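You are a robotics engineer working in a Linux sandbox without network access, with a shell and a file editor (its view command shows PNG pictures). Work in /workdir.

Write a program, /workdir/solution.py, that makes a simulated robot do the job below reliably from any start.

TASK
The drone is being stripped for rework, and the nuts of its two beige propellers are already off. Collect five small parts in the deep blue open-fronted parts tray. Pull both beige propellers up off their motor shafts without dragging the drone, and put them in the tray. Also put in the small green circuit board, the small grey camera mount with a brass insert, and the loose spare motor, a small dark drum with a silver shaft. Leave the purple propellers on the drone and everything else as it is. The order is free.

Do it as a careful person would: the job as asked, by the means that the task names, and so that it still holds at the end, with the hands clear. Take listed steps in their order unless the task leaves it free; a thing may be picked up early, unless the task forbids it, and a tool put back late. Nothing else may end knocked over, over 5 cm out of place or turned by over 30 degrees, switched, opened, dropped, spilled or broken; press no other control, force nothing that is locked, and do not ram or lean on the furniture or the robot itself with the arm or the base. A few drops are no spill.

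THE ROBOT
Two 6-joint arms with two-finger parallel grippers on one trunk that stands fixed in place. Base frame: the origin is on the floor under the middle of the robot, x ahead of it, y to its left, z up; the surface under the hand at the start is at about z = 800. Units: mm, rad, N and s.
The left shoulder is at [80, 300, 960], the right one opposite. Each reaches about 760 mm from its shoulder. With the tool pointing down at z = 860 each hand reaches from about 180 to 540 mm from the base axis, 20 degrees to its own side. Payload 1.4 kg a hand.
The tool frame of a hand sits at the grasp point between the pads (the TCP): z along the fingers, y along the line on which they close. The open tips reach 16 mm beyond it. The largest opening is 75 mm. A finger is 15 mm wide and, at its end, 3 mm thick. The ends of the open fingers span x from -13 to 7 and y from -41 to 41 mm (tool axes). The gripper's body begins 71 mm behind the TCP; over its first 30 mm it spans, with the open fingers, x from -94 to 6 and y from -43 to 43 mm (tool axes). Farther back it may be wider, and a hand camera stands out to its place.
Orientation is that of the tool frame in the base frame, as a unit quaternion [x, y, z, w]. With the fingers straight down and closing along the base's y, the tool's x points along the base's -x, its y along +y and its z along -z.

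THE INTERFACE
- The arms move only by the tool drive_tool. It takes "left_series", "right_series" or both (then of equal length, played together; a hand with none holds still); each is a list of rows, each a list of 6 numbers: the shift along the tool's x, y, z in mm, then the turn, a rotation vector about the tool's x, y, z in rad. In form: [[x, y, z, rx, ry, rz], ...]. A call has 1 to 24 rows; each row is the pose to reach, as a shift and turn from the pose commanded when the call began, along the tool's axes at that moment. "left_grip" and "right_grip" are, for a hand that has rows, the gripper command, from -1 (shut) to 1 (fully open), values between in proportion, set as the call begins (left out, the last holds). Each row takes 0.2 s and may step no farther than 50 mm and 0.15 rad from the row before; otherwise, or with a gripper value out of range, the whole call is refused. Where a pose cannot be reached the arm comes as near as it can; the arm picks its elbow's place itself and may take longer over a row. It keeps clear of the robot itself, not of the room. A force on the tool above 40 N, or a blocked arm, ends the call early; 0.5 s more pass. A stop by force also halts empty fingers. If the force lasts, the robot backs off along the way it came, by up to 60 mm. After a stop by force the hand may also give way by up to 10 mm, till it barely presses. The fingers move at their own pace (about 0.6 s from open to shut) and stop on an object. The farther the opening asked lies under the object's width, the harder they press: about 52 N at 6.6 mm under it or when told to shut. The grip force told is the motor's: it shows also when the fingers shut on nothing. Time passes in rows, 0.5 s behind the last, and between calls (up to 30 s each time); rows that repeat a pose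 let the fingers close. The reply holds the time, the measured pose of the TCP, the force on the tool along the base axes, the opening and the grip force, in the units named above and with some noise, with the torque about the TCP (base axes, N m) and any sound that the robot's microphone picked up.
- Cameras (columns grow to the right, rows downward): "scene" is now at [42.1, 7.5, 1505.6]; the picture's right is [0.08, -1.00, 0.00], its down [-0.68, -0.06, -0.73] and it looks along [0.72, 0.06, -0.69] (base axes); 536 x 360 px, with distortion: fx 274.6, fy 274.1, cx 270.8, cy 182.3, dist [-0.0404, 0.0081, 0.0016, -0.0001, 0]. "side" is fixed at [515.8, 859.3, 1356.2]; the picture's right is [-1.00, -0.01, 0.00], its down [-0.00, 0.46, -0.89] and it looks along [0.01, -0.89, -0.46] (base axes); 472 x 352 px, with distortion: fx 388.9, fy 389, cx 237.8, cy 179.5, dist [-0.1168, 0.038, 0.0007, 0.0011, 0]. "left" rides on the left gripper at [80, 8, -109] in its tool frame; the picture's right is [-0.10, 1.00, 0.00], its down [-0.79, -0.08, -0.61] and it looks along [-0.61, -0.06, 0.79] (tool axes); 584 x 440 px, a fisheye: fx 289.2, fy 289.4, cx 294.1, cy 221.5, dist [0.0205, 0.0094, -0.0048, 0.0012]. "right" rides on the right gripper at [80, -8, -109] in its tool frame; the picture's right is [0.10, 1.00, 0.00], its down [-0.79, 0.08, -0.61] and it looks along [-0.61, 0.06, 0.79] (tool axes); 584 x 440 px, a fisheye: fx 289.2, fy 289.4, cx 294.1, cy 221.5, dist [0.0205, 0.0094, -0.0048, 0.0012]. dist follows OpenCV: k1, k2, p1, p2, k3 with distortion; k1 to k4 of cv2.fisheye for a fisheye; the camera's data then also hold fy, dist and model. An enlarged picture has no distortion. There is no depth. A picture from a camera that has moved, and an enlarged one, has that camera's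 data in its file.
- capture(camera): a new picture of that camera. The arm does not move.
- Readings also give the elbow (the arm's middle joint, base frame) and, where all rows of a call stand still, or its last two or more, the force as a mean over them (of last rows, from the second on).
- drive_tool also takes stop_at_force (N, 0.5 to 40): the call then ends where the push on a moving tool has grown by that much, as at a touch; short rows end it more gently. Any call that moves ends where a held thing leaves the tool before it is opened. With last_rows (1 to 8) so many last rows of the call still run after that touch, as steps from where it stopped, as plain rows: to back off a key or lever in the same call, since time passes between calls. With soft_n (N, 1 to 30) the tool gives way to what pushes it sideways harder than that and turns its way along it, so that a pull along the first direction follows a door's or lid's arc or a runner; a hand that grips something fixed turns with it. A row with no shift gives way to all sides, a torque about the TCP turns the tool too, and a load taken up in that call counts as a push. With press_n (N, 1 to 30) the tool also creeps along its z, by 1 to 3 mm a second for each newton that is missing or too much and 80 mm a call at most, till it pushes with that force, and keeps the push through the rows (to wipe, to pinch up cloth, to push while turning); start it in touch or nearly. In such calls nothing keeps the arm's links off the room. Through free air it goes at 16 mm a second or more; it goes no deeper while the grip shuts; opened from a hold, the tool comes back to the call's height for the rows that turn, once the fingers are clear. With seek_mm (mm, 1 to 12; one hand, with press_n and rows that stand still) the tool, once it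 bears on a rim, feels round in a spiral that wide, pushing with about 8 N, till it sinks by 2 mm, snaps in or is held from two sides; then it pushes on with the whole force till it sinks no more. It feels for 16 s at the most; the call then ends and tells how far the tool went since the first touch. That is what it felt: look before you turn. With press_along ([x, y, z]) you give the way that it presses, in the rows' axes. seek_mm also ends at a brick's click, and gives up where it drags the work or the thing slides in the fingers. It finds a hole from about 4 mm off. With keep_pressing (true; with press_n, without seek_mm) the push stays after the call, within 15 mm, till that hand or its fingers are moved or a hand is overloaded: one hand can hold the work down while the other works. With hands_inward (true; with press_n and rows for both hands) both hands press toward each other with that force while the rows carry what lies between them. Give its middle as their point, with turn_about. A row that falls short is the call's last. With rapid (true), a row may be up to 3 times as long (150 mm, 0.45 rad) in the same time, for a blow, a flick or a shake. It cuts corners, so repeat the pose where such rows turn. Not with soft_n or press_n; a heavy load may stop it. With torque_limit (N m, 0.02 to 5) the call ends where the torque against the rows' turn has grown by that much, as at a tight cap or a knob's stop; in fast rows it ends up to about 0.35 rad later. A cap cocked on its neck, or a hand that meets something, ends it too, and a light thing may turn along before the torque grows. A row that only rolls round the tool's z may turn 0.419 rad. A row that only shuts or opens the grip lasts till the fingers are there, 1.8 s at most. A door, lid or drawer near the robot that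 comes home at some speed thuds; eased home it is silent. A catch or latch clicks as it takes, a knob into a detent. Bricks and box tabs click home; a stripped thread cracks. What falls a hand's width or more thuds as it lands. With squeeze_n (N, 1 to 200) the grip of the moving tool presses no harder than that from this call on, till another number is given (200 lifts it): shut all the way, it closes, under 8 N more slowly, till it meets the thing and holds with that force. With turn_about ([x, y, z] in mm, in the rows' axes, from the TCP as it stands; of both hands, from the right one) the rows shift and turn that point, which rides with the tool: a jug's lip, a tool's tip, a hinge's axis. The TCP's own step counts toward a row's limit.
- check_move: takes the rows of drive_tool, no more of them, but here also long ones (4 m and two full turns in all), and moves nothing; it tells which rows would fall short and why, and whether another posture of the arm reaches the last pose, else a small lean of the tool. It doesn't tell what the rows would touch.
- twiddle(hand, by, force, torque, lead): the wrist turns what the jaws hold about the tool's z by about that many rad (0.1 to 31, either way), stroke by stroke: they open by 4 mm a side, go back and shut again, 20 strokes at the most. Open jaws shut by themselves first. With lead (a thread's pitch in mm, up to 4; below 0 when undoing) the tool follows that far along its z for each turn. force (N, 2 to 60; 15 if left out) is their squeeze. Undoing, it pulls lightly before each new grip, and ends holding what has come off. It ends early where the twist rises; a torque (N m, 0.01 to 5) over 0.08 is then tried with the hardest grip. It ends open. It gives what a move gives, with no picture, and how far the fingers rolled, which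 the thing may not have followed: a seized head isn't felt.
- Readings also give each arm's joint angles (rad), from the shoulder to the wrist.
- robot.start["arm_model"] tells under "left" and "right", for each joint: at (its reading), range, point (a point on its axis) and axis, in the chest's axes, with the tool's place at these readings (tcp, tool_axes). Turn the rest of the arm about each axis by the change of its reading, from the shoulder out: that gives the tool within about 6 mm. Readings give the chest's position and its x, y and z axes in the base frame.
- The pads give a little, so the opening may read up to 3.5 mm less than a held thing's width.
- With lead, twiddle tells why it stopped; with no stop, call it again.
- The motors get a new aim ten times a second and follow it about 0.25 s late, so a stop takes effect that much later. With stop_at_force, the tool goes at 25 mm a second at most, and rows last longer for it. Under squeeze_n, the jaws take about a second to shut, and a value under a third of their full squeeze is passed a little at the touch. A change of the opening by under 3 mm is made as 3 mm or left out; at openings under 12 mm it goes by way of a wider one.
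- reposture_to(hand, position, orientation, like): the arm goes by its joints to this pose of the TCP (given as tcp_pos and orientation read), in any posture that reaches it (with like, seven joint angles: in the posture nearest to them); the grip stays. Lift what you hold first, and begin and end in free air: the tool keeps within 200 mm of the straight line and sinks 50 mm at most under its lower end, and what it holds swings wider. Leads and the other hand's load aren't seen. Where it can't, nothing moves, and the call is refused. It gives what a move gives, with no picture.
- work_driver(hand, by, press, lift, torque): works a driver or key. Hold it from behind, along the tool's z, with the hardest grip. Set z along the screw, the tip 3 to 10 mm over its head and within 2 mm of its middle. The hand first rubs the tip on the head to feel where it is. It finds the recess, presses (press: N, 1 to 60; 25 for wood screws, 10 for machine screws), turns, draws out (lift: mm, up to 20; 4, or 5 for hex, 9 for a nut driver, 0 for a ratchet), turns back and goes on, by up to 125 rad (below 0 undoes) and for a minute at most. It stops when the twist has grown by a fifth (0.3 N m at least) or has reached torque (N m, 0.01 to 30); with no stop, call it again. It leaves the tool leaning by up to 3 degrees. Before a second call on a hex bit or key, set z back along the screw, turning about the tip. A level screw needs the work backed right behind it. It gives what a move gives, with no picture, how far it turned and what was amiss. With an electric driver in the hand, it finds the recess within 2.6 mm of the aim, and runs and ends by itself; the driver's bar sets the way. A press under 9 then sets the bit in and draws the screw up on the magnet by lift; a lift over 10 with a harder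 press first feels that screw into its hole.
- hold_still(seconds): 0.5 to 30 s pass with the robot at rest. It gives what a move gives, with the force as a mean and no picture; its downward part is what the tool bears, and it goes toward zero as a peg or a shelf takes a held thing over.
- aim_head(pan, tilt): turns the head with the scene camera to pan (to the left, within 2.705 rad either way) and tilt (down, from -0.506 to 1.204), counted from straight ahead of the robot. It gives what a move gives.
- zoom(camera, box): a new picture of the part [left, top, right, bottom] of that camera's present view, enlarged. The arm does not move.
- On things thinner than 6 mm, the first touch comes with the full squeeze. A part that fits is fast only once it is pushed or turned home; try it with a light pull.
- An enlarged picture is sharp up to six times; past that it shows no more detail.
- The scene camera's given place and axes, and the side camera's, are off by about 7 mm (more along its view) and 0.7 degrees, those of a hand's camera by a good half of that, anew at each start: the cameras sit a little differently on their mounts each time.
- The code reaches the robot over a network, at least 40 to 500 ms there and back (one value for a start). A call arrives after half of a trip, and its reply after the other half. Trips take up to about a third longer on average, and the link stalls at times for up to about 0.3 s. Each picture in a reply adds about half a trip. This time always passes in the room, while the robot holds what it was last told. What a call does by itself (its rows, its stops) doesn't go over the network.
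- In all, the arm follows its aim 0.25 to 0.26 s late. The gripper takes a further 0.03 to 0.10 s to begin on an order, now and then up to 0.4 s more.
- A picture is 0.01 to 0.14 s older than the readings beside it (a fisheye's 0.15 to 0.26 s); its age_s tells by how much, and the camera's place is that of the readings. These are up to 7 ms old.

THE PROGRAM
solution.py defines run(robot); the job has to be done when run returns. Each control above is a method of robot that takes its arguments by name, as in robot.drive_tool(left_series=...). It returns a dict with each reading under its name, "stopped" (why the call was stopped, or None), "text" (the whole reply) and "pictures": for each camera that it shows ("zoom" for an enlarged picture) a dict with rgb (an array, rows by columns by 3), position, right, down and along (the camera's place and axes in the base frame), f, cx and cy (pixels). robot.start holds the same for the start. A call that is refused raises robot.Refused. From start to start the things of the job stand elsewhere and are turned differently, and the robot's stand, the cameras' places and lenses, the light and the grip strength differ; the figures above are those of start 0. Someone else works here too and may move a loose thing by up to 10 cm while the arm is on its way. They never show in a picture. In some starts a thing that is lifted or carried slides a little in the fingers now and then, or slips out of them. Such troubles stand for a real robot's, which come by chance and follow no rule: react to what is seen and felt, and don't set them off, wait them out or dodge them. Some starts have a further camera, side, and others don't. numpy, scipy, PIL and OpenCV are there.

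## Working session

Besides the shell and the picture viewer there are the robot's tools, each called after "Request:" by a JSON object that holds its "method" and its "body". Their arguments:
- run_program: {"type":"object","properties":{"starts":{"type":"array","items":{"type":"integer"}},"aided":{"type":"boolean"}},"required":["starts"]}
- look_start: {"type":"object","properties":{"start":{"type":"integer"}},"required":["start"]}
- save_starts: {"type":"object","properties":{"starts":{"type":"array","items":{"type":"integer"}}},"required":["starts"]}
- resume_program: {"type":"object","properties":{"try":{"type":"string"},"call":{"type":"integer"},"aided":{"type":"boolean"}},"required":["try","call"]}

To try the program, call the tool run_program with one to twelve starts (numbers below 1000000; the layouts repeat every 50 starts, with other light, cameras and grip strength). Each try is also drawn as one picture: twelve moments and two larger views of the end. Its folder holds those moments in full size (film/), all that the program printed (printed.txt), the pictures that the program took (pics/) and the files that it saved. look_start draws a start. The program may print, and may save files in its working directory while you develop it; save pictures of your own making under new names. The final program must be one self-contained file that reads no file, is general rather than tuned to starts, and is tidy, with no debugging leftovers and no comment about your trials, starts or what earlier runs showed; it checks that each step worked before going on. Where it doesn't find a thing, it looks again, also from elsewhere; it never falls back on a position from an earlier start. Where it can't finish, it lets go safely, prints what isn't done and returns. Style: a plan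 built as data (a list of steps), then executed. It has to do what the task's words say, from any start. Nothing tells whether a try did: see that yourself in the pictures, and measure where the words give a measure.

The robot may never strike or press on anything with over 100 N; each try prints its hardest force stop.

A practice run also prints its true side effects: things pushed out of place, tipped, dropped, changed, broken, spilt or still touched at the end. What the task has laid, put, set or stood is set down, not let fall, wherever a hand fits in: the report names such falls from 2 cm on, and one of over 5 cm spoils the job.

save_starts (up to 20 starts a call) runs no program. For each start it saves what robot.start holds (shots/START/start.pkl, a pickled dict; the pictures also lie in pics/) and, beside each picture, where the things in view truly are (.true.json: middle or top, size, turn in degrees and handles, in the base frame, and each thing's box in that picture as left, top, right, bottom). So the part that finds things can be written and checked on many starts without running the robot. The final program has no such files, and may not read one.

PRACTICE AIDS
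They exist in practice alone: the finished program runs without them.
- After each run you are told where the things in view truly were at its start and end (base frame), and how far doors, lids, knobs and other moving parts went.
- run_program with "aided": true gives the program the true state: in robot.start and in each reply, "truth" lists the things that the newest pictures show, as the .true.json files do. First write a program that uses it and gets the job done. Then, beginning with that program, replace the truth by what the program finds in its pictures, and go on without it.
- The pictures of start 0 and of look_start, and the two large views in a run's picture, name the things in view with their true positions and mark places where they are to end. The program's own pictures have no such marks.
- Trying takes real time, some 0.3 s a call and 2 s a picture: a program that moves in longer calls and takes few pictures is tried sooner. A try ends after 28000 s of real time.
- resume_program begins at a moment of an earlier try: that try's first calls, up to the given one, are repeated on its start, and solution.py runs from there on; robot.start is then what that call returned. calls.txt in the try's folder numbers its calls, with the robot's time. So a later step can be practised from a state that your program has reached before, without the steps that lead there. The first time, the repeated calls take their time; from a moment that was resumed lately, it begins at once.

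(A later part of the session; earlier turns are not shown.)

View /workdir/view/g.png

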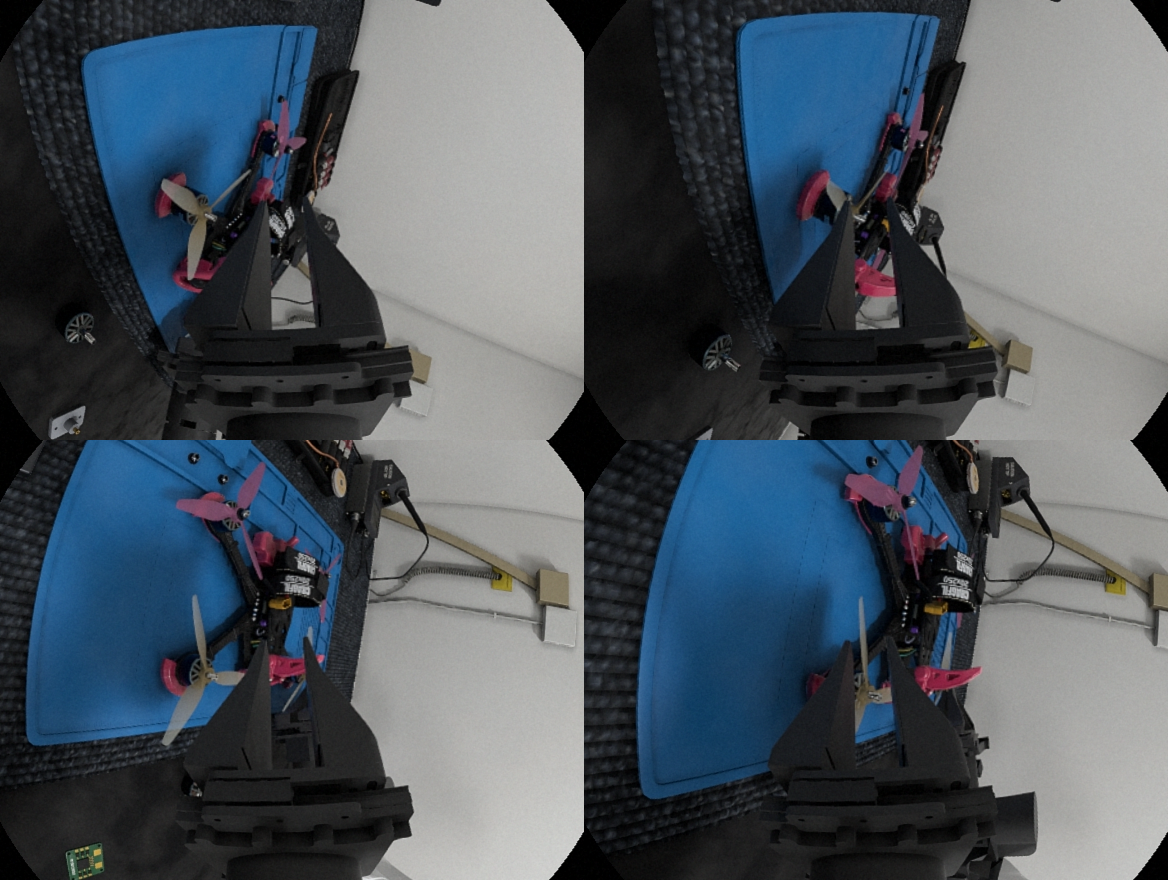

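```bash
cd /workdir && wc -l src/*.py && cat src/10_base.py src/20_arm.py
```

```text
  358 src/10_base.py
  208 src/20_arm.py
  222 src/30_see.py
  131 src/40_room.py
  213 src/50_grasp.py
  214 src/60_job.py
  269 src/70_skills.py
   78 src/80_plan.py
 1693 total
"""Collect two beige propellers, a circuit board, a camera mount and a spare motor in the blue tray.

All places are kept in the frame of the head camera's map of the bench. A hand camera's picture is
matched against that map to tell where the hand truly is, since the motors' readings are off.
Units are mm, rad and N.
"""
import collections
import contextlib
import copy
import functools
import itertools
import re
from dataclasses import dataclass, replace

import cv2
import numpy as np
from scipy.optimize import least_squares, minimize
from scipy.spatial.distance import cdist
from scipy.spatial.transform import Rotation

BENCH, FELT, FELT_SPECKLE = 800.0, 805.0, 0.035
UP = np.array([0.0, 0.0, 1.0])
FULL_OPENING = 75.0
WORK_AREA = (200, 900), (-500, 700)
rad = np.radians


class Trouble(Exception):
    """A step did not work; the plan may look again and retry it."""


# ---------------------------------------------------------------- geometry

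def unit(v):
    return np.asarray(v, float) / np.linalg.norm(v)


def heading(angle):
    return np.array([np.cos(angle), np.sin(angle), 0.0])


def wrap(angle, period=2 * np.pi):
    return (angle + period / 2) % period - period / 2


def turn(vector):
    return cv2.Rodrigues(np.asarray(vector, float))[0]


def turn_of(matrix):
    return Rotation.from_matrix(matrix).as_rotvec()


def tool_axes(yaw, lean=0.0, side_lean=0.0):
    """Fingers down with the camera behind them, leaning toward yaw and then to the side."""
    return turn(yaw * UP) @ turn([0, -lean, 0]) @ turn([side_lean, 0, 0]) @ np.diag([-1.0, 1.0, -1.0])


@dataclass
class Pose:
    p: np.ndarray
    R: np.ndarray

    def __matmul__(self, other):
        return Pose(self.p + self.R @ other.p, self.R @ other.R)

    def inverse(self):
        return Pose(-self.R.T @ self.p, self.R.T)

    def carry(self, points):
        return np.asarray(points, float) @ self.R.T + self.p

    def local(self, points):
        return (np.asarray(points, float) - self.p) @ self.R

    def hits(self, rays, z):
        """Where rays, given along the pose's own axes, meet a level."""
        rays = rays @ self.R.T
        return self.p + rays * ((z - self.p[2]) / rays[..., 2:])

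    def shifted(self, shift):
        return Pose(self.p + shift, self.R)

    def nudged(self, twist):
        """Shifted and turned (about its own origin) along the base axes."""
        return Pose(self.p + twist[:3], turn(twist[3:]) @ self.R)

    def twist_to(self, other):
        return np.r_[other.p - self.p, turn_of(other.R @ self.R.T)]

    def line_to(self, other, step=40.0, angle=0.12):
        twist = self.twist_to(other)
        count = int(max(1, np.ceil(np.linalg.norm(twist[:3]) / step), np.ceil(np.linalg.norm(twist[3:]) / angle)))
        return [self.nudged(twist * (i + 1) / count) for i in range(count)]


def thinned(start, poses, step=36.0, angle=0.12):
    """Rows that follow a path, each as long as a row may well be."""
    fine = [pose for a, b in zip([start] + poses, poses) for pose in a.line_to(b, step / 5, angle / 5)]
    rows = [start]
    for pose, following in zip(fine, fine[1:]):
        twist = rows[-1].twist_to(following)
        if np.linalg.norm(twist[:3]) > step or np.linalg.norm(twist[3:]) > angle:
            rows.append(pose)
    return rows[1:] + [fine[-1]]


# ---------------------------------------------------------------- pictures

class View:
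    """A picture with its lens and its camera's pose."""

    def __init__(self, picture):
        self.rgb = np.asarray(picture["rgb"])
        self.height, self.width = self.rgb.shape[:2]
        u, _, vt = np.linalg.svd(np.array([picture["right"], picture["down"], picture["along"]], float).T)
        self.pose = Pose(np.array(picture["position"], float), u @ vt)
        self.focal = np.array([picture["f"], picture.get("fy", picture["f"])])
        self.middle = np.array([picture["cx"], picture["cy"]])
        self.dist = np.array(picture.get("dist", np.zeros(5)), float)
        self.fisheye = picture.get("model") == "fisheye"
        self.usable = np.ones((self.height, self.width), bool)
        if self.fisheye:
            rows, columns = np.mgrid[:self.height, :self.width]
            self.usable = np.hypot(columns - self.middle[0], rows - self.middle[1]) < 1.08 * self.focal[0]

    def placed(self, pose):
        view = copy.copy(self)
        view.pose = pose
        return view

    def reduced(self, width):
        view, scale = copy.copy(self), width / self.width
        view.rgb = cv2.resize(self.rgb, None, fx=scale, fy=scale, interpolation=cv2.INTER_AREA)
        view.height, view.width = view.rgb.shape[:2]
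        view.usable = cv2.resize(self.usable.astype(np.float32), (view.width, view.height), interpolation=cv2.INTER_AREA) > 0.99
        view.focal, view.middle = self.focal * scale, (self.middle + 0.5) * scale - 0.5
        return view

    def _fisheye_gain(self, angle):
        k, a2 = self.dist, np.minimum(angle * angle, 2.5)
        return 1 + a2 * (k[0] + a2 * (k[1] + a2 * (k[2] + a2 * k[3])))

    def _project(self, local):
        x, y, z, k = local[..., 0], local[..., 1], local[..., 2], self.dist
        if self.fisheye:
            r = np.maximum(np.hypot(x, y), 1e-9)
            angle = np.arctan2(r, z)
            gain = angle * self._fisheye_gain(angle) / r
            a, b = x * gain, y * gain
        else:
            z = np.maximum(z, 1e-3)
            x, y = x / z, y / z
            r2 = np.minimum(x * x + y * y, 4.0)
            gain = 1 + r2 * (k[0] + r2 * (k[1] + r2 * k[4]))
            a = x * gain + 2 * k[2] * x * y + k[3] * (r2 + 2 * x * x)
            b = y * gain + k[2] * (r2 + 2 * y * y) + 2 * k[3] * x * y
        return np.stack([a, b], -1) * self.focal + self.middle

    def pixels(self, points):
        return self._project(self.pose.local(points))

    def local_rays(self, pixels):
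        m = (np.asarray(pixels, float) - self.middle) / self.focal
        if self.fisheye:
            angle = r = np.maximum(np.linalg.norm(m, axis=-1, keepdims=True), 1e-9)
            for _ in range(6):
                angle = r / self._fisheye_gain(angle)
            return np.concatenate([m / r * np.sin(angle), np.cos(angle)], -1)
        rays = np.concatenate([m, np.ones_like(m[..., :1])], -1)
        for _ in range(6):
            rays[..., :2] += (pixels - self._project(rays)) / self.focal
        return rays / np.linalg.norm(rays, axis=-1, keepdims=True)

    def on_level(self, pixels, z):
        return self.pose.hits(self.local_rays(pixels), z)

    def sample(self, image, points):
        """The image's values where a 2D array of points shows, and which of them are in sight."""
        uv = np.clip(self.pixels(points), -10, 5000).astype(np.float32)
        seen = cv2.remap(self.usable.astype(np.float32), uv[..., 0], uv[..., 1], cv2.INTER_LINEAR) > 0.99
        return cv2.remap(image.astype(np.float32), uv[..., 0], uv[..., 1], cv2.INTER_LINEAR), seen


def level_grid(x_range, y_range, z, cell):
    x, y = np.meshgrid(np.arange(*x_range, cell), np.arange(*y_range, cell), indexing="ij")
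    return np.stack([x, y, np.full_like(x, z)], -1).astype(float)


def blur(image, sigma):
    return cv2.GaussianBlur(image.astype(np.float32), (0, 0), sigma)


def top_view(rgb, grid, eye, seen=None):
    """Colours over a level grid, as the picture of a camera at eye that looks straight down."""
    cell, corner = grid[1, 0, 0] - grid[0, 0, 0], grid[-1, -1]
    view = View({"rgb": np.clip(rgb, 0, 255).astype(np.uint8)[::-1, ::-1].copy(), "position": eye,
                 "right": [0, -1, 0], "down": [-1, 0, 0], "along": [0, 0, -1], "f": (eye[2] - corner[2]) / cell,
                 "cx": (corner[1] - eye[1]) / cell, "cy": (corner[0] - eye[0]) / cell})
    if seen is not None:
        view.usable = seen[::-1, ::-1].copy()
    return view


class Head:
    """The head camera. It stays as it is aimed, so that all its pictures share one frame."""

    CELL = 0.8

    def __init__(self, robot, pan, tilt):
        self.robot = robot
        robot.aim_head(pan=pan, tilt=tilt)
        self.twist = np.zeros(6)
        self.wide = self.capture()

    def mend(self, twist):
        self.twist = twist
        self.wide = self.capture()

    def _view(self, picture):
        view = View(picture)
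        return view.placed(view.pose.nudged(self.twist))

    def capture(self):
        return self._view(self.robot.capture(camera="scene")["pictures"]["scene"])

    def zoom(self, points):
        """An enlarged picture that takes in these points."""
        size = np.array([self.wide.width, self.wide.height], float)
        pixels = np.clip(self.wide.pixels(points).reshape(-1, 2), 0, size)
        half = size / 2 * np.clip((np.ptp(pixels, axis=0) / size).max(), 1 / 6, 1)
        middle = np.clip((pixels.min(0) + pixels.max(0)) / 2, half, size - half)
        reply = self.robot.zoom(camera="scene", box=np.r_[middle - half, middle + half].tolist())
        return self._view(reply["pictures"]["zoom"])

    def survey(self):
        """Enlarged pictures of the whole bench, joined to one as if the camera looked straight down."""
        wide = self.wide = self.capture()
        grid = level_grid(*WORK_AREA, BENCH, self.CELL)
        rough, _ = wide.sample(wide.rgb, grid)
        total, weights = np.zeros_like(rough), np.zeros(grid.shape[:2], np.float32)
        for tile in (tile for band in np.array_split(grid, 2) for tile in np.array_split(band, 4, axis=1)):
            view = self.zoom(tile[::10, ::10])
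            rgb, seen = view.sample(view.rgb, grid)
            weight = np.minimum(cv2.distanceTransform(seen.astype(np.uint8), cv2.DIST_L2, 3), 40) ** 2
            gain = (rough[seen].mean(0) + 1) / (rgb[seen].mean(0) + 1) if seen.any() else 1
            total += rgb * gain * weight[..., None]
            weights += weight
        return top_view((total + 1e-3 * rough) / (weights[..., None] + 1e-3), grid, wide.pose.p)


@dataclass
class Fix:
    """A camera's pose, the information matrix of its fit, and the matched rays and bench points."""
    pose: Pose
    information: np.ndarray
    rays: np.ndarray
    points: np.ndarray


def true_seat(eye, fixes, ends, length):
    """The twist that mends the head camera's height and tilt, from hand-camera fixes and a known length."""
    def misfit(x):
        mended = eye.nudged(np.r_[0, 0, x[:3], 0])
        a, b = mended.hits(eye.local(ends), ends[0][2])
        misses = [(fix.pose.nudged(twist).hits(fix.rays, fix.points[:, 2:])
                   - mended.hits(eye.local(fix.points), fix.points[:, 2:]))[:, :2].ravel()
                  for fix, twist in zip(fixes, x[3:].reshape(-1, 6))]
        return np.concatenate([[20 * (np.linalg.norm(a - b) - length), x[0] / 15, x[1] / 0.012, x[2] / 0.012]] + misses)

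    scale = [1, 0.002, 0.002] + [1, 1, 1, 0.005, 0.005, 0.005] * len(fixes)
    return np.r_[0, 0, least_squares(misfit, np.zeros(len(scale)), x_scale=scale).x[:3], 0]


class BenchMap:
    """The bench top's mottling seen from straight above; tells where a hand camera really is."""

    CELL, PATCH = 1.5, 14

    def __init__(self, survey):
        self.grid = level_grid(*WORK_AREA, BENCH, self.CELL)
        light = np.log(survey.rgb.mean(-1) + 12)
        speckle, _ = survey.sample(blur(abs(blur(light, 1.0) - blur(light, 3.0)), 6.0), self.grid)
        self.grid[speckle > FELT_SPECKLE, 2] = FELT
        self.texture, self.known = self._flatten(survey)

    def _flatten(self, view, window=np.s_[:, :]):
        grid = self.grid[window]
        grey, seen = view.sample(blur(np.log(view.rgb.mean(-1) + 12), 0.7), grid)
        blue, _ = view.sample(blueness(view.rgb), grid)
        seen &= blue < 0.1
        fine, coarse = (blur(grey * seen, s) / (blur(seen, s) + 1e-6) for s in (1.0, 6.0))
        return (np.tanh((fine - coarse) / 0.08) * seen).astype(np.float32), seen

    def _matches(self, view, reach):
        """Bench points as the view places them, and where the map has the same patches."""
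        h, height = self.PATCH, view.pose.p[2] - BENCH
        near = np.linalg.norm(self.grid[..., :2] - view.pose.p[:2], axis=-1) < 3.2 * height + 60
        if height < 15 or not near.any():
            return np.zeros((0, 3)), np.zeros((0, 3))
        rows, columns = np.flatnonzero(near.any(1)), np.flatnonzero(near.any(0))
        window = np.s_[rows[0]:rows[-1] + 1, columns[0]:columns[-1] + 1]
        texture, seen = self._flatten(view, window)
        grid, padded = self.grid[window], np.pad(self.texture[window], reach)
        whole = cv2.erode((seen & (self.known & near)[window]).astype(np.uint8), np.ones((2 * h + 1, 2 * h + 1)),
                          borderValue=0)
        stride = int(np.clip(np.sqrt(whole.sum() / 500), 5, 16))
        here, there = [], []
        for i, j in np.argwhere(whole[::stride, ::stride]) * stride:
            score = cv2.matchTemplate(padded[i - h:i + h + 2 * reach + 1, j - h:j + h + 2 * reach + 1],
                                      texture[i - h:i + h + 1, j - h:j + h + 1], cv2.TM_CCOEFF_NORMED)
            _, best, _, (b, a) = cv2.minMaxLoc(score)
            if best > 0.55 and 0 < a < 2 * reach and 0 < b < 2 * reach:
                shift = [a + peak_offset(score[a - 1:a + 2, b]) - reach, b + peak_offset(score[a, b - 1:b + 2]) - reach, 0]
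                here.append(grid[i, j])
                there.append(grid[i, j] + self.CELL * np.array(shift))
        return np.array(here), np.array(there)

    def locate(self, view, reach=28):
        """Where the camera truly is, or None."""
        guess, twist = view.pose, np.zeros(6)
        for reach, tolerance in ((reach, 4.0), (6, 2.0), (3, 1.2)):
            here, there = self._matches(view, reach)
            if len(here) < 25:
                return None
            _, agree = cv2.findHomography(here[:, :2], there[:, :2], cv2.RANSAC, tolerance)
            agree = agree.ravel() > 0
            if agree.sum() < 20:
                return None
            rays, there = view.local_rays(view.pixels(here[agree])), there[agree]

            def misfit(twist):
                return np.r_[(guess.nudged(twist).hits(rays, there[:, 2:]) - there)[:, :2].ravel(), twist[:3] / 15, twist[3:] / 0.1]

            fit = least_squares(misfit, twist, loss="soft_l1", f_scale=0.7, x_scale=[1, 1, 1, 0.01, 0.01, 0.01])
            twist = fit.x
            view = view.placed(guess.nudged(twist))
        if agree.sum() < 0.25 * len(agree) or np.linalg.norm(twist[:3]) > 45 or np.linalg.norm(twist[3:]) > 0.2:
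            return None
        return Fix(view.pose, fit.jac.T @ fit.jac / 4.0, rays, there)


def peak_offset(three):
    return 0.5 * (three[0] - three[2]) / min(three[0] - 2 * three[1] + three[2], -1e-6)


def blueness(rgb):
    """1 on the tray and the work mat, which can both be moved."""
    r, _, b = np.moveaxis(blur(rgb, 1.5), -1, 0)
    return ((b - r > 0.4 * b) & (b - r > 20)).astype(np.float32)


def tray_colour(rgb):
    """1 where a pixel has the tray's deep blue, as opposed to the work mat's sky blue."""
    r, g, b = np.moveaxis(blur(rgb, 0.7), -1, 0)
    return ((b - r > 0.27 * b) & (b - r > 12) & (g - r < 0.44 * (b - r)) & (g - r > 0.02 * (b - r))).astype(np.float32)


# ---------------------------------------------------------------- the arms

UPPER_ARM, FOREARM, WRIST_LINK, ELBOW_BEND = 264.0, 252.24, 74.0, 0.2402
WRIST_TO_TCP = np.array([44.0, 0.0, 166.3])
JOINT_LOW = np.array([-2.4, -1.45, 0.62, -1.49, -1.45, -2.0])
JOINT_HIGH = np.array([2.4, 2.0, 2.95, 1.49, 1.45, 2.0])
FINGER_CORNER = np.array([6.5, 0.0, 15.5])
FRICTION_LAG, SHOULDER_LAG = np.array([3, 7, 6, 5, 4, 3]) / 1000, np.array([0, 7.5, 0, 0, 0, 0]) / 1000


class Arm:
    """One arm. Poses are true ones, in the map's frame, unless their name says 'read'."""

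    def __init__(self, robot, side):
        self.robot, self.side = robot, side
        self.sign = 1.0 if side == "left" else -1.0
        self.root = np.array(robot.start["chest position"]) + [60.0, 300.0 * self.sign, 0.0]
        self.reply = robot.start
        self.commanded = self.read_pose()
        self.camera = self.commanded.inverse() @ View(robot.start["pictures"][side]).pose
        # Joint offsets (6) and the map's shift and turn (6), tracked by a Kalman filter.
        self.errors = np.zeros(12)
        self.covariance = np.diag(np.r_[rad([1.0, 1.0, 1.5, 3.0, 3.0, 3.0]), [10.0] * 3, [0.01] * 3] ** 2)
        self.sag = np.zeros(6)
        self.partner, self.located, self.pops = None, False, 0

    # -- kinematics

    def links(self, q):
        """The tool's pose, and a point and the direction of each joint's axis."""
        R, p = np.eye(3), self.root.copy()
        points, axes = [], []
        offsets = ([0, 0, 0], [20, 0, 0], [0, 0, UPPER_ARM], [-60, 0, 245], [0, 0, WRIST_LINK], [0, 0, 0])
        for angle, offset, axis in zip(q, offsets, np.eye(3)[[2, 1, 1, 1, 0, 2]]):
            p = p + R @ offset
            points.append(p)
            axes.append(R @ axis)
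            R = R @ turn(axis * angle)
        return Pose(p + R @ WRIST_TO_TCP, R), np.array(points), np.array(axes)

    def joints(self, read):
        """Joint angles for a read pose; the elbow's goes below its limit where the pose is too far."""
        wrist = read.p - read.R @ WRIST_TO_TCP - self.root
        yaw = np.arctan2(wrist[1], wrist[0])
        m = turn(-yaw * UP) @ read.R
        pitch = wrap(np.arctan2(m[0, 2], m[2, 2]) - np.pi * 0.75) + np.pi * 0.75
        r = np.hypot(wrist[0], wrist[1]) - 20 - WRIST_LINK * np.sin(pitch)
        z = wrist[2] - WRIST_LINK * np.cos(pitch)
        bend = np.arccos(np.clip((r * r + z * z - UPPER_ARM ** 2 - FOREARM ** 2) / (2 * UPPER_ARM * FOREARM), -1, 1))
        shoulder = np.arctan2(r, z) - np.arctan2(FOREARM * np.sin(bend), UPPER_ARM + FOREARM * np.cos(bend))
        elbow = bend + ELBOW_BEND
        return np.array([yaw, shoulder, elbow, pitch - shoulder - elbow,
                         -np.arcsin(np.clip(m[1, 2], -1, 1)), np.arctan2(m[1, 0], m[1, 1])])

    def _error_matrix(self, read):
        _, points, axes = self.links(self.joints(read))
        return np.hstack([np.vstack([np.cross(axes, read.p - points).T, axes.T]), np.eye(6)])

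    def as_true(self, read):
        return read.nudged(self._error_matrix(read) @ self.errors)

    def as_read(self, pose):
        read = pose
        for _ in range(3):
            read = pose.nudged(-self._error_matrix(read) @ self.errors)
        return read

    def slack(self, read):
        """How far the nearest joint is from its limit; below zero the pose is out of reach."""
        q = self.joints(read)
        return min((q - JOINT_LOW).min(), (JOINT_HIGH - q).min())

    # -- readings

    def read_pose(self):
        return Pose(np.array(self.reply[self.side + "_tcp_pos"]),
                    Rotation.from_quat(self.reply[self.side + "_orientation"]).as_matrix())

    def pose(self):
        return self.as_true(self.read_pose())

    def opening(self):
        return self.reply[self.side + "_gripper_width"]

    # -- moving

    def drive(self, reads, opening=None, **options):
        """Run through read poses, skipping one or two that are out of reach; raises Trouble at a refusal or a stop."""
        if opening is not None:
            options[self.side + "_grip"] = float(np.clip(2 * opening / FULL_OPENING - 1, -1, 1))
        shorts = 0
        while reads:
            steps = [self.commanded.inverse() @ read for read in reads[:24]]
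            options[self.side + "_series"] = [np.r_[s.p, turn_of(s.R)].tolist() for s in steps]
            try:
                self.reply = self.partner.reply = self.robot.drive_tool(**options)
            except self.robot.Refused as refusal:
                raise Trouble(f"a move was refused: {refusal}") from None
            self.pops += "pop" in str(self.reply.get("heard"))
            short = re.search(r"out of reach[^\n]*?row (\d+)", self.reply["text"])
            done = int(short[1]) if short else len(steps)
            self.commanded = self.read_pose() if short or self.reply["stopped"] else reads[done - 1]
            shorts += bool(short)
            if self.reply["stopped"] or shorts > 2:
                raise Trouble(self.reply["stopped"] or f"the {self.side} arm cannot go that way")
            reads = reads[done:]
            if short and reads:
                reads = self.commanded.line_to(reads[0]) + reads[1:]

    def push_by(self, shift, step=4.0):
        """Shift the aim, keeping whatever lead it has over the soft joints."""
        self.drive(self.commanded.line_to(self.commanded.shifted(shift), step))

    def glide(self, reads, step=14.0, touching=False):
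        """Pass through read poses in straight lines, aiming ahead of each joint by what friction makes it trail."""
        if not reads:
            raise Trouble(f"the {self.side} hand cannot reach that far")
        path, rows = [self.read_pose()], [self.commanded]
        for read in reads:
            path += path[-1].line_to(read, step, 0.08)
        q = np.array([self.joints(read) for read in path])
        lags = (FRICTION_LAG + SHOULDER_LAG * q[1:, 1:2].clip(0)) * np.tanh(np.diff(q, axis=0) / 0.0015)
        for aim in np.clip(q[1:] + self.sag + lags, JOINT_LOW, JOINT_HIGH):
            rows += rows[-1].line_to(self.links(aim)[0])
        self.drive(rows[1:])
        miss = np.linalg.norm(self.read_pose().p - reads[-1].p)
        dbg("glide", self.side, len(rows) - 1, touching, self.read_pose().p - reads[-1].p, (q[-1] - self.joints(self.read_pose())) * 1e3, self.sag * 1e3)  # dev
        if not touching and miss > 25:
            raise Trouble(f"something holds the {self.side} hand back")
        if not touching and miss < 12:
            self.sag = np.clip(self.sag + 0.3 * (q[-1] - self.joints(self.read_pose())), -0.02, 0.02)

    def settle(self, pose, within=2.0):
        """Bring the hand to rest at the pose."""
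        for _ in range(3):
            if np.linalg.norm(self.pose().p - pose.p) > within:
                self.glide([self.as_read(pose)], 6.0)

    def lean_on(self, pose, depth):
        """Lower the hand slowly toward a depth under the pose, so that it rests lightly on what is there."""
        self.glide([self.as_read(pose.shifted(-depth * UP))], 4.0, touching=True)

    def grip(self, opening, squeeze=200.0, rows=5):
        with contextlib.suppress(Trouble):
            self.drive([self.commanded] * rows, opening, squeeze_n=float(squeeze))
        return self.opening()

    # -- the hand camera

    def look(self, load=None):
        return self.own_view(self.robot.capture(camera=self.side)["pictures"][self.side], load)

    def own_view(self, picture, load=None):
        """A picture of this hand's camera, placed where the hand is, with the hand and its load masked."""
        view = View(picture)
        own, half = view.placed(self.camera), self.opening() / 2
        finger = [(x, y, z) for x, z, thick in ((8, 17, 3), (-6, 17, 3), (8, -12, 9), (8, -58, 34), (8, -73, 34), (-97, -58, 34))
                  for y in (half - 1, half + thick)]
        body = [(x, y, z) for x, z in ((9, -62), (9, -95), (-15, -150), (-97, -62)) for y in (-46, 0, 46)]
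        mask = np.zeros(view.usable.shape, np.uint8)
        for points in (np.array(finger), np.array(finger) * [1, -1, 1], body):
            cv2.fillConvexPoly(mask, cv2.convexHull(own.pixels(points).astype(np.int32)), 1)
        for pixel in () if load is None else own.pixels(load[:, :3]).astype(int):
            cv2.circle(mask, pixel.tolist(), 14, 1, -1)
        view.usable = view.usable & (cv2.dilate(mask, np.ones((7, 7))) == 0)
        return view.placed(self.pose() @ self.camera)

    def calibrate_camera(self):
        """Find the camera's true seat on the hand from the open fingertips, dark before a light wall."""
        view = View(self.robot.capture(camera=self.side)["pictures"][self.side])
        self.camera = self.read_pose().inverse() @ view.pose
        own, rays = view.placed(self.camera), []
        half = self.opening() / 2 + 1.9
        for side in (-1, 1):
            u, v = own.pixels(FINGER_CORNER + [0, side * half, 0]).astype(int)
            patch = cv2.resize(view.rgb[v - 30:v + 40, u - 35:u + 35].max(-1), None, fx=4, fy=4,
                               interpolation=cv2.INTER_CUBIC)
            light, dark = np.percentile(patch, [70, 2])
            _, labels, stats, _ = cv2.connectedComponentsWithStats((patch < 0.55 * light + 0.45 * dark).astype(np.uint8))
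            finger = np.bincount(labels[-1], minlength=2)[1:].argmax() + 1
            if light < 1.8 * dark or len(stats) < 2 or not 8 < stats[finger, cv2.CC_STAT_TOP] < 230:
                return False
            rows, columns = np.nonzero(labels == finger)
            tip = np.array([columns[rows <= rows.min() + 3].mean(), rows.min()])
            rays.append(self.camera.R @ own.local_rays((tip + 0.5) / 4 - 0.5 + [u - 35, v - 30]))
        ranges = np.linalg.lstsq(np.array([-rays[0], rays[1]]).T, [0, 2 * half, 0], rcond=None)[0]
        left, right = rays[0] * ranges[0], rays[1] * ranges[1]
        seat = FINGER_CORNER - (left + right) / 2
        if np.linalg.norm(right - left - [0, 2 * half, 0]) > 3.5 or np.linalg.norm(seat - self.camera.p) > 24:
            return False
        self.camera = Pose(seat, self.camera.R)
        return True

    def correct(self, fix):
        """Take in a measured pose of the hand camera."""
        read, seen = self.read_pose(), fix.pose @ self.camera.inverse()
        lever = np.eye(6)
        lever[:3, 3:] = np.cross(np.eye(3), seen.p - fix.pose.p).T
        noise = lever @ np.linalg.inv(fix.information) @ lever.T
        noise += np.diag(np.r_[[0.01 * max(seen.p[2] - BENCH, 30)] * 3, [0.003] * 3] ** 2)
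        self.covariance += np.diag(np.r_[[0.002] * 3, [0.006] * 3, [1.0] * 3, [0.002] * 3] ** 2)
        H = self._error_matrix(read)
        gain = self.covariance @ H.T @ np.linalg.inv(H @ self.covariance @ H.T + noise)
        self.errors += gain @ (read.twist_to(seen) - H @ self.errors)
        self.covariance -= gain @ H @ self.covariance
        self.located = True
```

```bash
cd /workdir && cat src/30_see.py
```

```text
# ---------------------------------------------------------------- finding things

BLADE_LENGTH, BLADE_PITCH, HUB_HEIGHT = 65.0, rad(22), 7.0
MOUNTED_LEVEL, BELL_LEVEL, MOTOR_SPACING = BENCH + 42.0, BENCH + 38.0, 181.0
DRUM_RADIUS, DRUM_HEIGHT = 14.0, 19.0
TRAY_LENGTH, TRAY_WIDTH, TRAY_HEIGHT, TRAY_FRONT, TRAY_FLOOR = 235.0, 146.0, 125.0, 64.0, 4.0
THIRDS = np.arange(3) * 2 * np.pi / 3
RING = np.array([heading(a) for a in rad(np.arange(0, 360, 10))])


@dataclass
class Thing:
    """Something seen. Its x axis runs along its long side, or along a blade; p is on what it rests on."""
    kind: str
    p: np.ndarray
    yaw: float = 0.0
    score: float = 0.0

    @property
    def pose(self):
        return Pose(self.p, turn(self.yaw * UP))


def around(point, radius):
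    return (point[0] - radius, point[0] + radius), (point[1] - radius, point[1] + radius)


def peaks(score, least, apart):
    """Local maxima of a score picture, the best first."""
    tops = np.argwhere((score >= cv2.dilate(score, np.ones((apart, apart)))) & (score > least))
    return sorted(map(tuple, tops), key=lambda at: -score[at])


def disc(radius):
    return cv2.getStructuringElement(cv2.MORPH_ELLIPSE, (2 * radius + 1, 2 * radius + 1))


def rectangles(mask, seen, grid, least_area):
    """Middle, heading of the long side, both sides' lengths and the filled share of each blob wholly in sight."""
    cell = grid[1, 0, 0] - grid[0, 0, 0]
    hidden = cv2.dilate(np.pad(~seen[1:-1, 1:-1], 1, constant_values=True).astype(np.uint8), disc(1)) > 0
    for contour in cv2.findContours(mask.astype(np.uint8), cv2.RETR_EXTERNAL, cv2.CHAIN_APPROX_NONE)[0]:
        columns, rows = contour[:, 0].T
        area = cv2.contourArea(contour) * cell ** 2
        if area > least_area and not hidden[rows, columns].any():
            middle, sides, angle = cv2.minAreaRect(grid[rows, columns, :2].astype(np.float32))
            yield (np.r_[middle, BENCH], rad(angle + 90 * (sides[0] < sides[1])),
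                   np.sort(sides)[::-1] + cell, area / np.prod(sides))


def find_boards(view, area):
    grid = level_grid(*area, BENCH + 1.5, 0.8)
    rgb, seen = view.sample(view.rgb, grid)
    r, g, b = np.moveaxis(blur(rgb, 0.7), -1, 0)
    green = (g > 1.15 * r + 4) & (g > 1.1 * b + 3)
    mask = cv2.morphologyEx((green & seen).astype(np.uint8), cv2.MORPH_CLOSE, disc(6))
    return [Thing("board", middle, yaw, filled - abs(sides - 36).sum() / 20)
            for middle, yaw, sides, filled in rectangles(mask, seen, grid, 700) if abs(sides - 36).max() < 7]


def find_mounts(view, area):
    """Pale grey plates of the mount's size; one that shows a brass insert scores higher."""
    grid = level_grid(*area, BENCH + 2.5, 0.8)
    rgb, seen = view.sample(view.rgb, grid)
    rgb = blur(rgb, 0.7)
    pale = np.log(rgb.min(-1) + 10)
    brass = (rgb[..., 0] > 1.45 * rgb[..., 2] + 12) & (rgb[..., 1] > 1.15 * rgb[..., 2] + 6)
    grey = seen & ((rgb.min(-1) > 0.72 * rgb.max(-1)) | brass)
    found = []
    for level in np.log([140, 110, 85, 65, 50]):
        mask = cv2.morphologyEx((grey & ((pale > level) | brass)).astype(np.uint8), cv2.MORPH_OPEN, disc(3))
        for middle, yaw, sides, filled in rectangles(cv2.morphologyEx(mask, cv2.MORPH_CLOSE, disc(3)), seen, grid, 900):
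            if abs(sides - [45, 33]).max() < 6 and filled > 0.78:
                i, j = np.round((middle - grid[0, 0])[:2] / 0.8).astype(int)
                insert = brass[max(i - 28, 0):i + 29, max(j - 28, 0):j + 29].sum()
                found.append(Thing("mount", middle, yaw, filled - abs(sides - [44.5, 32.5]).sum() / 15 + (8 < insert < 200)))
    return distinct(found, 20)


def distinct(things, apart):
    kept = []
    for thing in sorted(things, key=lambda t: -t.score):
        if all(np.linalg.norm(thing.p - other.p) > apart for other in kept):
            kept.append(thing)
    return kept


def find_motors(view, area, level=BENCH + DRUM_HEIGHT):
    """Upright motors: a round spoked top at that level over a dark drum, with a bright shaft."""
    grid = level_grid(*area, level, 1.0)
    light, red = np.log(view.rgb.mean(-1) + 10), np.log(view.rgb[..., 0] + 10.0)
    flat, seen = view.sample(light, grid)
    inner, outer = (np.pad(disc(r), 18 - r).astype(np.float32) for r in (13, 18))
    rough = cv2.filter2D(flat, -1, inner / inner.sum() - (outer - inner) / (outer - inner).sum())
    rough[cv2.erode(seen.astype(np.uint8), disc(16)) == 0] = 0
    shifts, found = level_grid((-6, 6.1), (-6, 6.1), 0, 0.5).reshape(-1, 1, 3), []
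    for at in peaks(rough, 0.2, 15)[:60]:
        rim, outside = (view.sample(light, grid[at] + shifts + radius * RING)[0] for radius in (13.0, 15.3))
        edge = np.clip(rim - outside, -0.3, 0.9).mean(1)
        top = grid[at] + shifts[edge.argmax(), 0]
        facing = RING[RING @ unit((view.pose.p - top) * [1, 1, 0]) > 0.55]
        drum = np.median(view.sample(red, top + DRUM_RADIUS * facing - UP * np.arange(5.0, 13)[:, None, None])[0])
        spokes = view.sample(light, top + RING * np.arange(6.0, 11)[:, None, None])[0]
        colour = view.sample(view.rgb, top + RING * np.arange(6.0, 14)[:, None, None])[0].mean((0, 1))
        shaft = view.sample(light, top + 1.5 * RING[::6] + UP * np.arange(7.0, 13)[:, None, None])[0].max(1).mean()
        score = min(edge.max() / 0.3, (spokes.mean() - drum) / 0.8, spokes.std() / 0.2, (shaft - drum) / 1.2)
        if score > 0.7 and colour.min() > 0.72 * colour.max():
            found.append(Thing("motor", top - UP * DRUM_HEIGHT, 0.0, score))
    return distinct(found, 20)


def paleness(view):
    return np.log(view.rgb[..., :2].min(-1) + 25.0)


def fit_propeller(view, centre, yaw):
    """Refine a propeller's hub and heading from the middle lines of its blades; or None."""
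    pale, across, radii = paleness(view), np.arange(-13, 13.1, 0.5), np.arange(24.0, 57, 2)
    for _ in range(3):
        rows, misses = [], []
        for angle in yaw + THIRDS:
            along, side = heading(angle), heading(angle + np.pi / 2)
            strip, _ = view.sample(pale, centre + radii[:, None, None] * along + across[None, :, None] * side)
            for radius, line in zip(radii, strip):
                top = 18 + line[18:-18].argmax()
                floors = np.percentile(line[:top], 15), np.percentile(line[top:], 15)
                low, high = (np.flatnonzero(line < (line[top] + floor) / 2) for floor in floors)
                if line[top] - max(floors) > 0.12 and (low < top).any() and (high > top).any():
                    rows.append([side[0], side[1], radius])
                    misses.append((across[low[low < top].max()] + across[high[high > top].min()]) / 2)
        if len(rows) < 25:
            return None
        rows, misses = np.array(rows), np.array(misses)
        fit = least_squares(lambda s: np.r_[rows @ s - misses, 0.2 * s[:2]], np.zeros(3), loss="soft_l1", f_scale=0.5)
        centre, yaw = centre + [fit.x[0], fit.x[1], 0], yaw + fit.x[2]
    return (centre, yaw) if (abs(fit.fun[:-2]) < 1.5).sum() >= 28 else None


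def find_propellers(view, area, level=BENCH + HUB_HEIGHT / 2):
    """Beige three-bladed propellers lying flat at that level."""
    cell = 1.5
    grid = level_grid(*area, level, cell)
    pale, _ = view.sample(paleness(view), grid)
    offsets = level_grid((-60, 61), (-60, 61), 0, cell)
    angles = rad(np.arange(0, 360, 5))
    blades = []
    for angle in angles:
        along, across = offsets @ heading(angle), offsets @ heading(angle + np.pi / 2)
        strips = [((along > 22) & (along < 58) & (abs(across - at) < 2.2)).astype(np.float32) for at in (0, -13, 13)]
        middle, left, right = (cv2.filter2D(pale, -1, strip / strip.sum()) for strip in strips)
        blades.append(middle - np.maximum(left, right))
    scores = np.reshape(blades, (3, -1) + pale.shape).min(0)
    best, found = scores.max(0), []
    for at in peaks(best, 0.15, 21)[:12]:
        fit = fit_propeller(view, grid[at], angles[scores[:, at[0], at[1]].argmax()])
        if fit is not None:
            lines = fit[0] + np.array([heading(fit[1] + a) for a in THIRDS])[:, None] * np.arange(14.0, 40, 2)[:, None]
            r, g, b = np.median(view.sample(view.rgb, lines)[0], axis=1).T
            if ((0.82 * r < g) & (g < 1.3 * r) & (b < 1.25 * g)).all():
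                found.append(Thing("propeller", fit[0] - UP * HUB_HEIGHT / 2, fit[1], best[at]))
    return distinct(found, 25)


def tray_faces():
    """The tray's floor and walls; its x axis points to the low front."""
    x, y = TRAY_LENGTH / 2, TRAY_WIDTH / 2
    walls = (((x, y), (-x, y), TRAY_HEIGHT), ((x, -y), (-x, -y), TRAY_HEIGHT), ((-x, y), (-x, -y), TRAY_HEIGHT),
             ((x, y), (x, -y), TRAY_FRONT), ((x, y), (x, y - 11), TRAY_HEIGHT), ((x, -y), (x, 11 - y), TRAY_HEIGHT))
    return np.array([[(x, y, 0), (-x, y, 0), (-x, -y, 0), (x, -y, 0)]] +
                    [[(*a, 0), (*b, 0), (*b, top), (*a, top)] for a, b, top in walls], float)


def tray_outline(view, tray):
    """1 where the tray shows in a picture without distortion, or with little."""
    drawn = np.zeros((2 * view.height, 2 * view.width), np.uint8)
    for face in view.pixels(tray.pose.carry(tray_faces())):
        cv2.fillConvexPoly(drawn, np.round((np.clip(face, -2e3, 4e3) * 2 + 0.5) * 16).astype(np.int32), 255, shift=4)
    return cv2.resize(drawn, (view.width, view.height), interpolation=cv2.INTER_AREA) / np.float32(255)


def fit_tray(view, blue, counted, start, step, stiffness=0.0):
    """Move a tray about till its outline best covers the blue; the score is the share of counted pixels that agree."""
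    def tray_at(x):
        return Thing("tray", np.array([x[0], x[1], BENCH]), x[2] / 100)

    def misfit(x):
        wrong = (abs(tray_outline(view, tray_at(x)) - blue) * counted).sum() / ((blue * counted).sum() + 1)
        return wrong + stiffness * ((x - first) ** 2).sum()

    first = np.r_[start.p[:2], start.yaw * 100]
    fit = minimize(misfit, first, method="Nelder-Mead",
                   options=dict(initial_simplex=np.vstack([first, first + step * np.eye(3)]), xatol=0.2, fatol=1e-3))
    return replace(tray_at(fit.x), score=1 - fit.fun)


def find_tray(view):
    """The tray, from its deep blue in a picture that shows all of it; or None."""
    view = view.reduced(450)
    blue = cv2.morphologyEx(tray_colour(view.rgb), cv2.MORPH_OPEN, disc(1))
    contours = cv2.findContours(blue.astype(np.uint8), cv2.RETR_EXTERNAL, cv2.CHAIN_APPROX_NONE)[0]
    if not contours:
        return None
    blue = cv2.drawContours(np.zeros_like(blue), [max(contours, key=cv2.contourArea)], -1, 1, cv2.FILLED)
    middle = view.on_level(np.argwhere(blue).mean(0)[::-1], BENCH + TRAY_HEIGHT / 2) - UP * TRAY_HEIGHT / 2
    starts = sorted((Thing("tray", middle, yaw) for yaw in rad(np.arange(0, 180, 15))),
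                    key=lambda tray: abs(tray_outline(view, tray) - blue).sum())[:2]
    tray = max((fit_tray(view, blue, 1, replace(start, yaw=start.yaw + half), 10.0) for start in starts for half in (0, np.pi)),
               key=lambda tray: tray.score)
    return tray if tray.score > 0.85 else None


def follow_tray(view, tray):
    """The tray, from the parts of its outline that a hand's camera above it sees; None if it is not about there."""
    grid = level_grid(*around(tray.p, 300), BENCH + TRAY_HEIGHT / 2, 1.5)
    rgb, seen = view.sample(view.rgb, grid)
    view = top_view(rgb, grid, view.pose.p, seen)
    outline = (tray_outline(view, tray) > 0.5).astype(np.uint8)
    band = (cv2.morphologyEx(outline, cv2.MORPH_GRADIENT, disc(14)) > 0) & view.usable
    tray = fit_tray(view, tray_colour(view.rgb), band, tray, 4.0, 3e-4)
    return tray if tray.score > 0.8 else None
```

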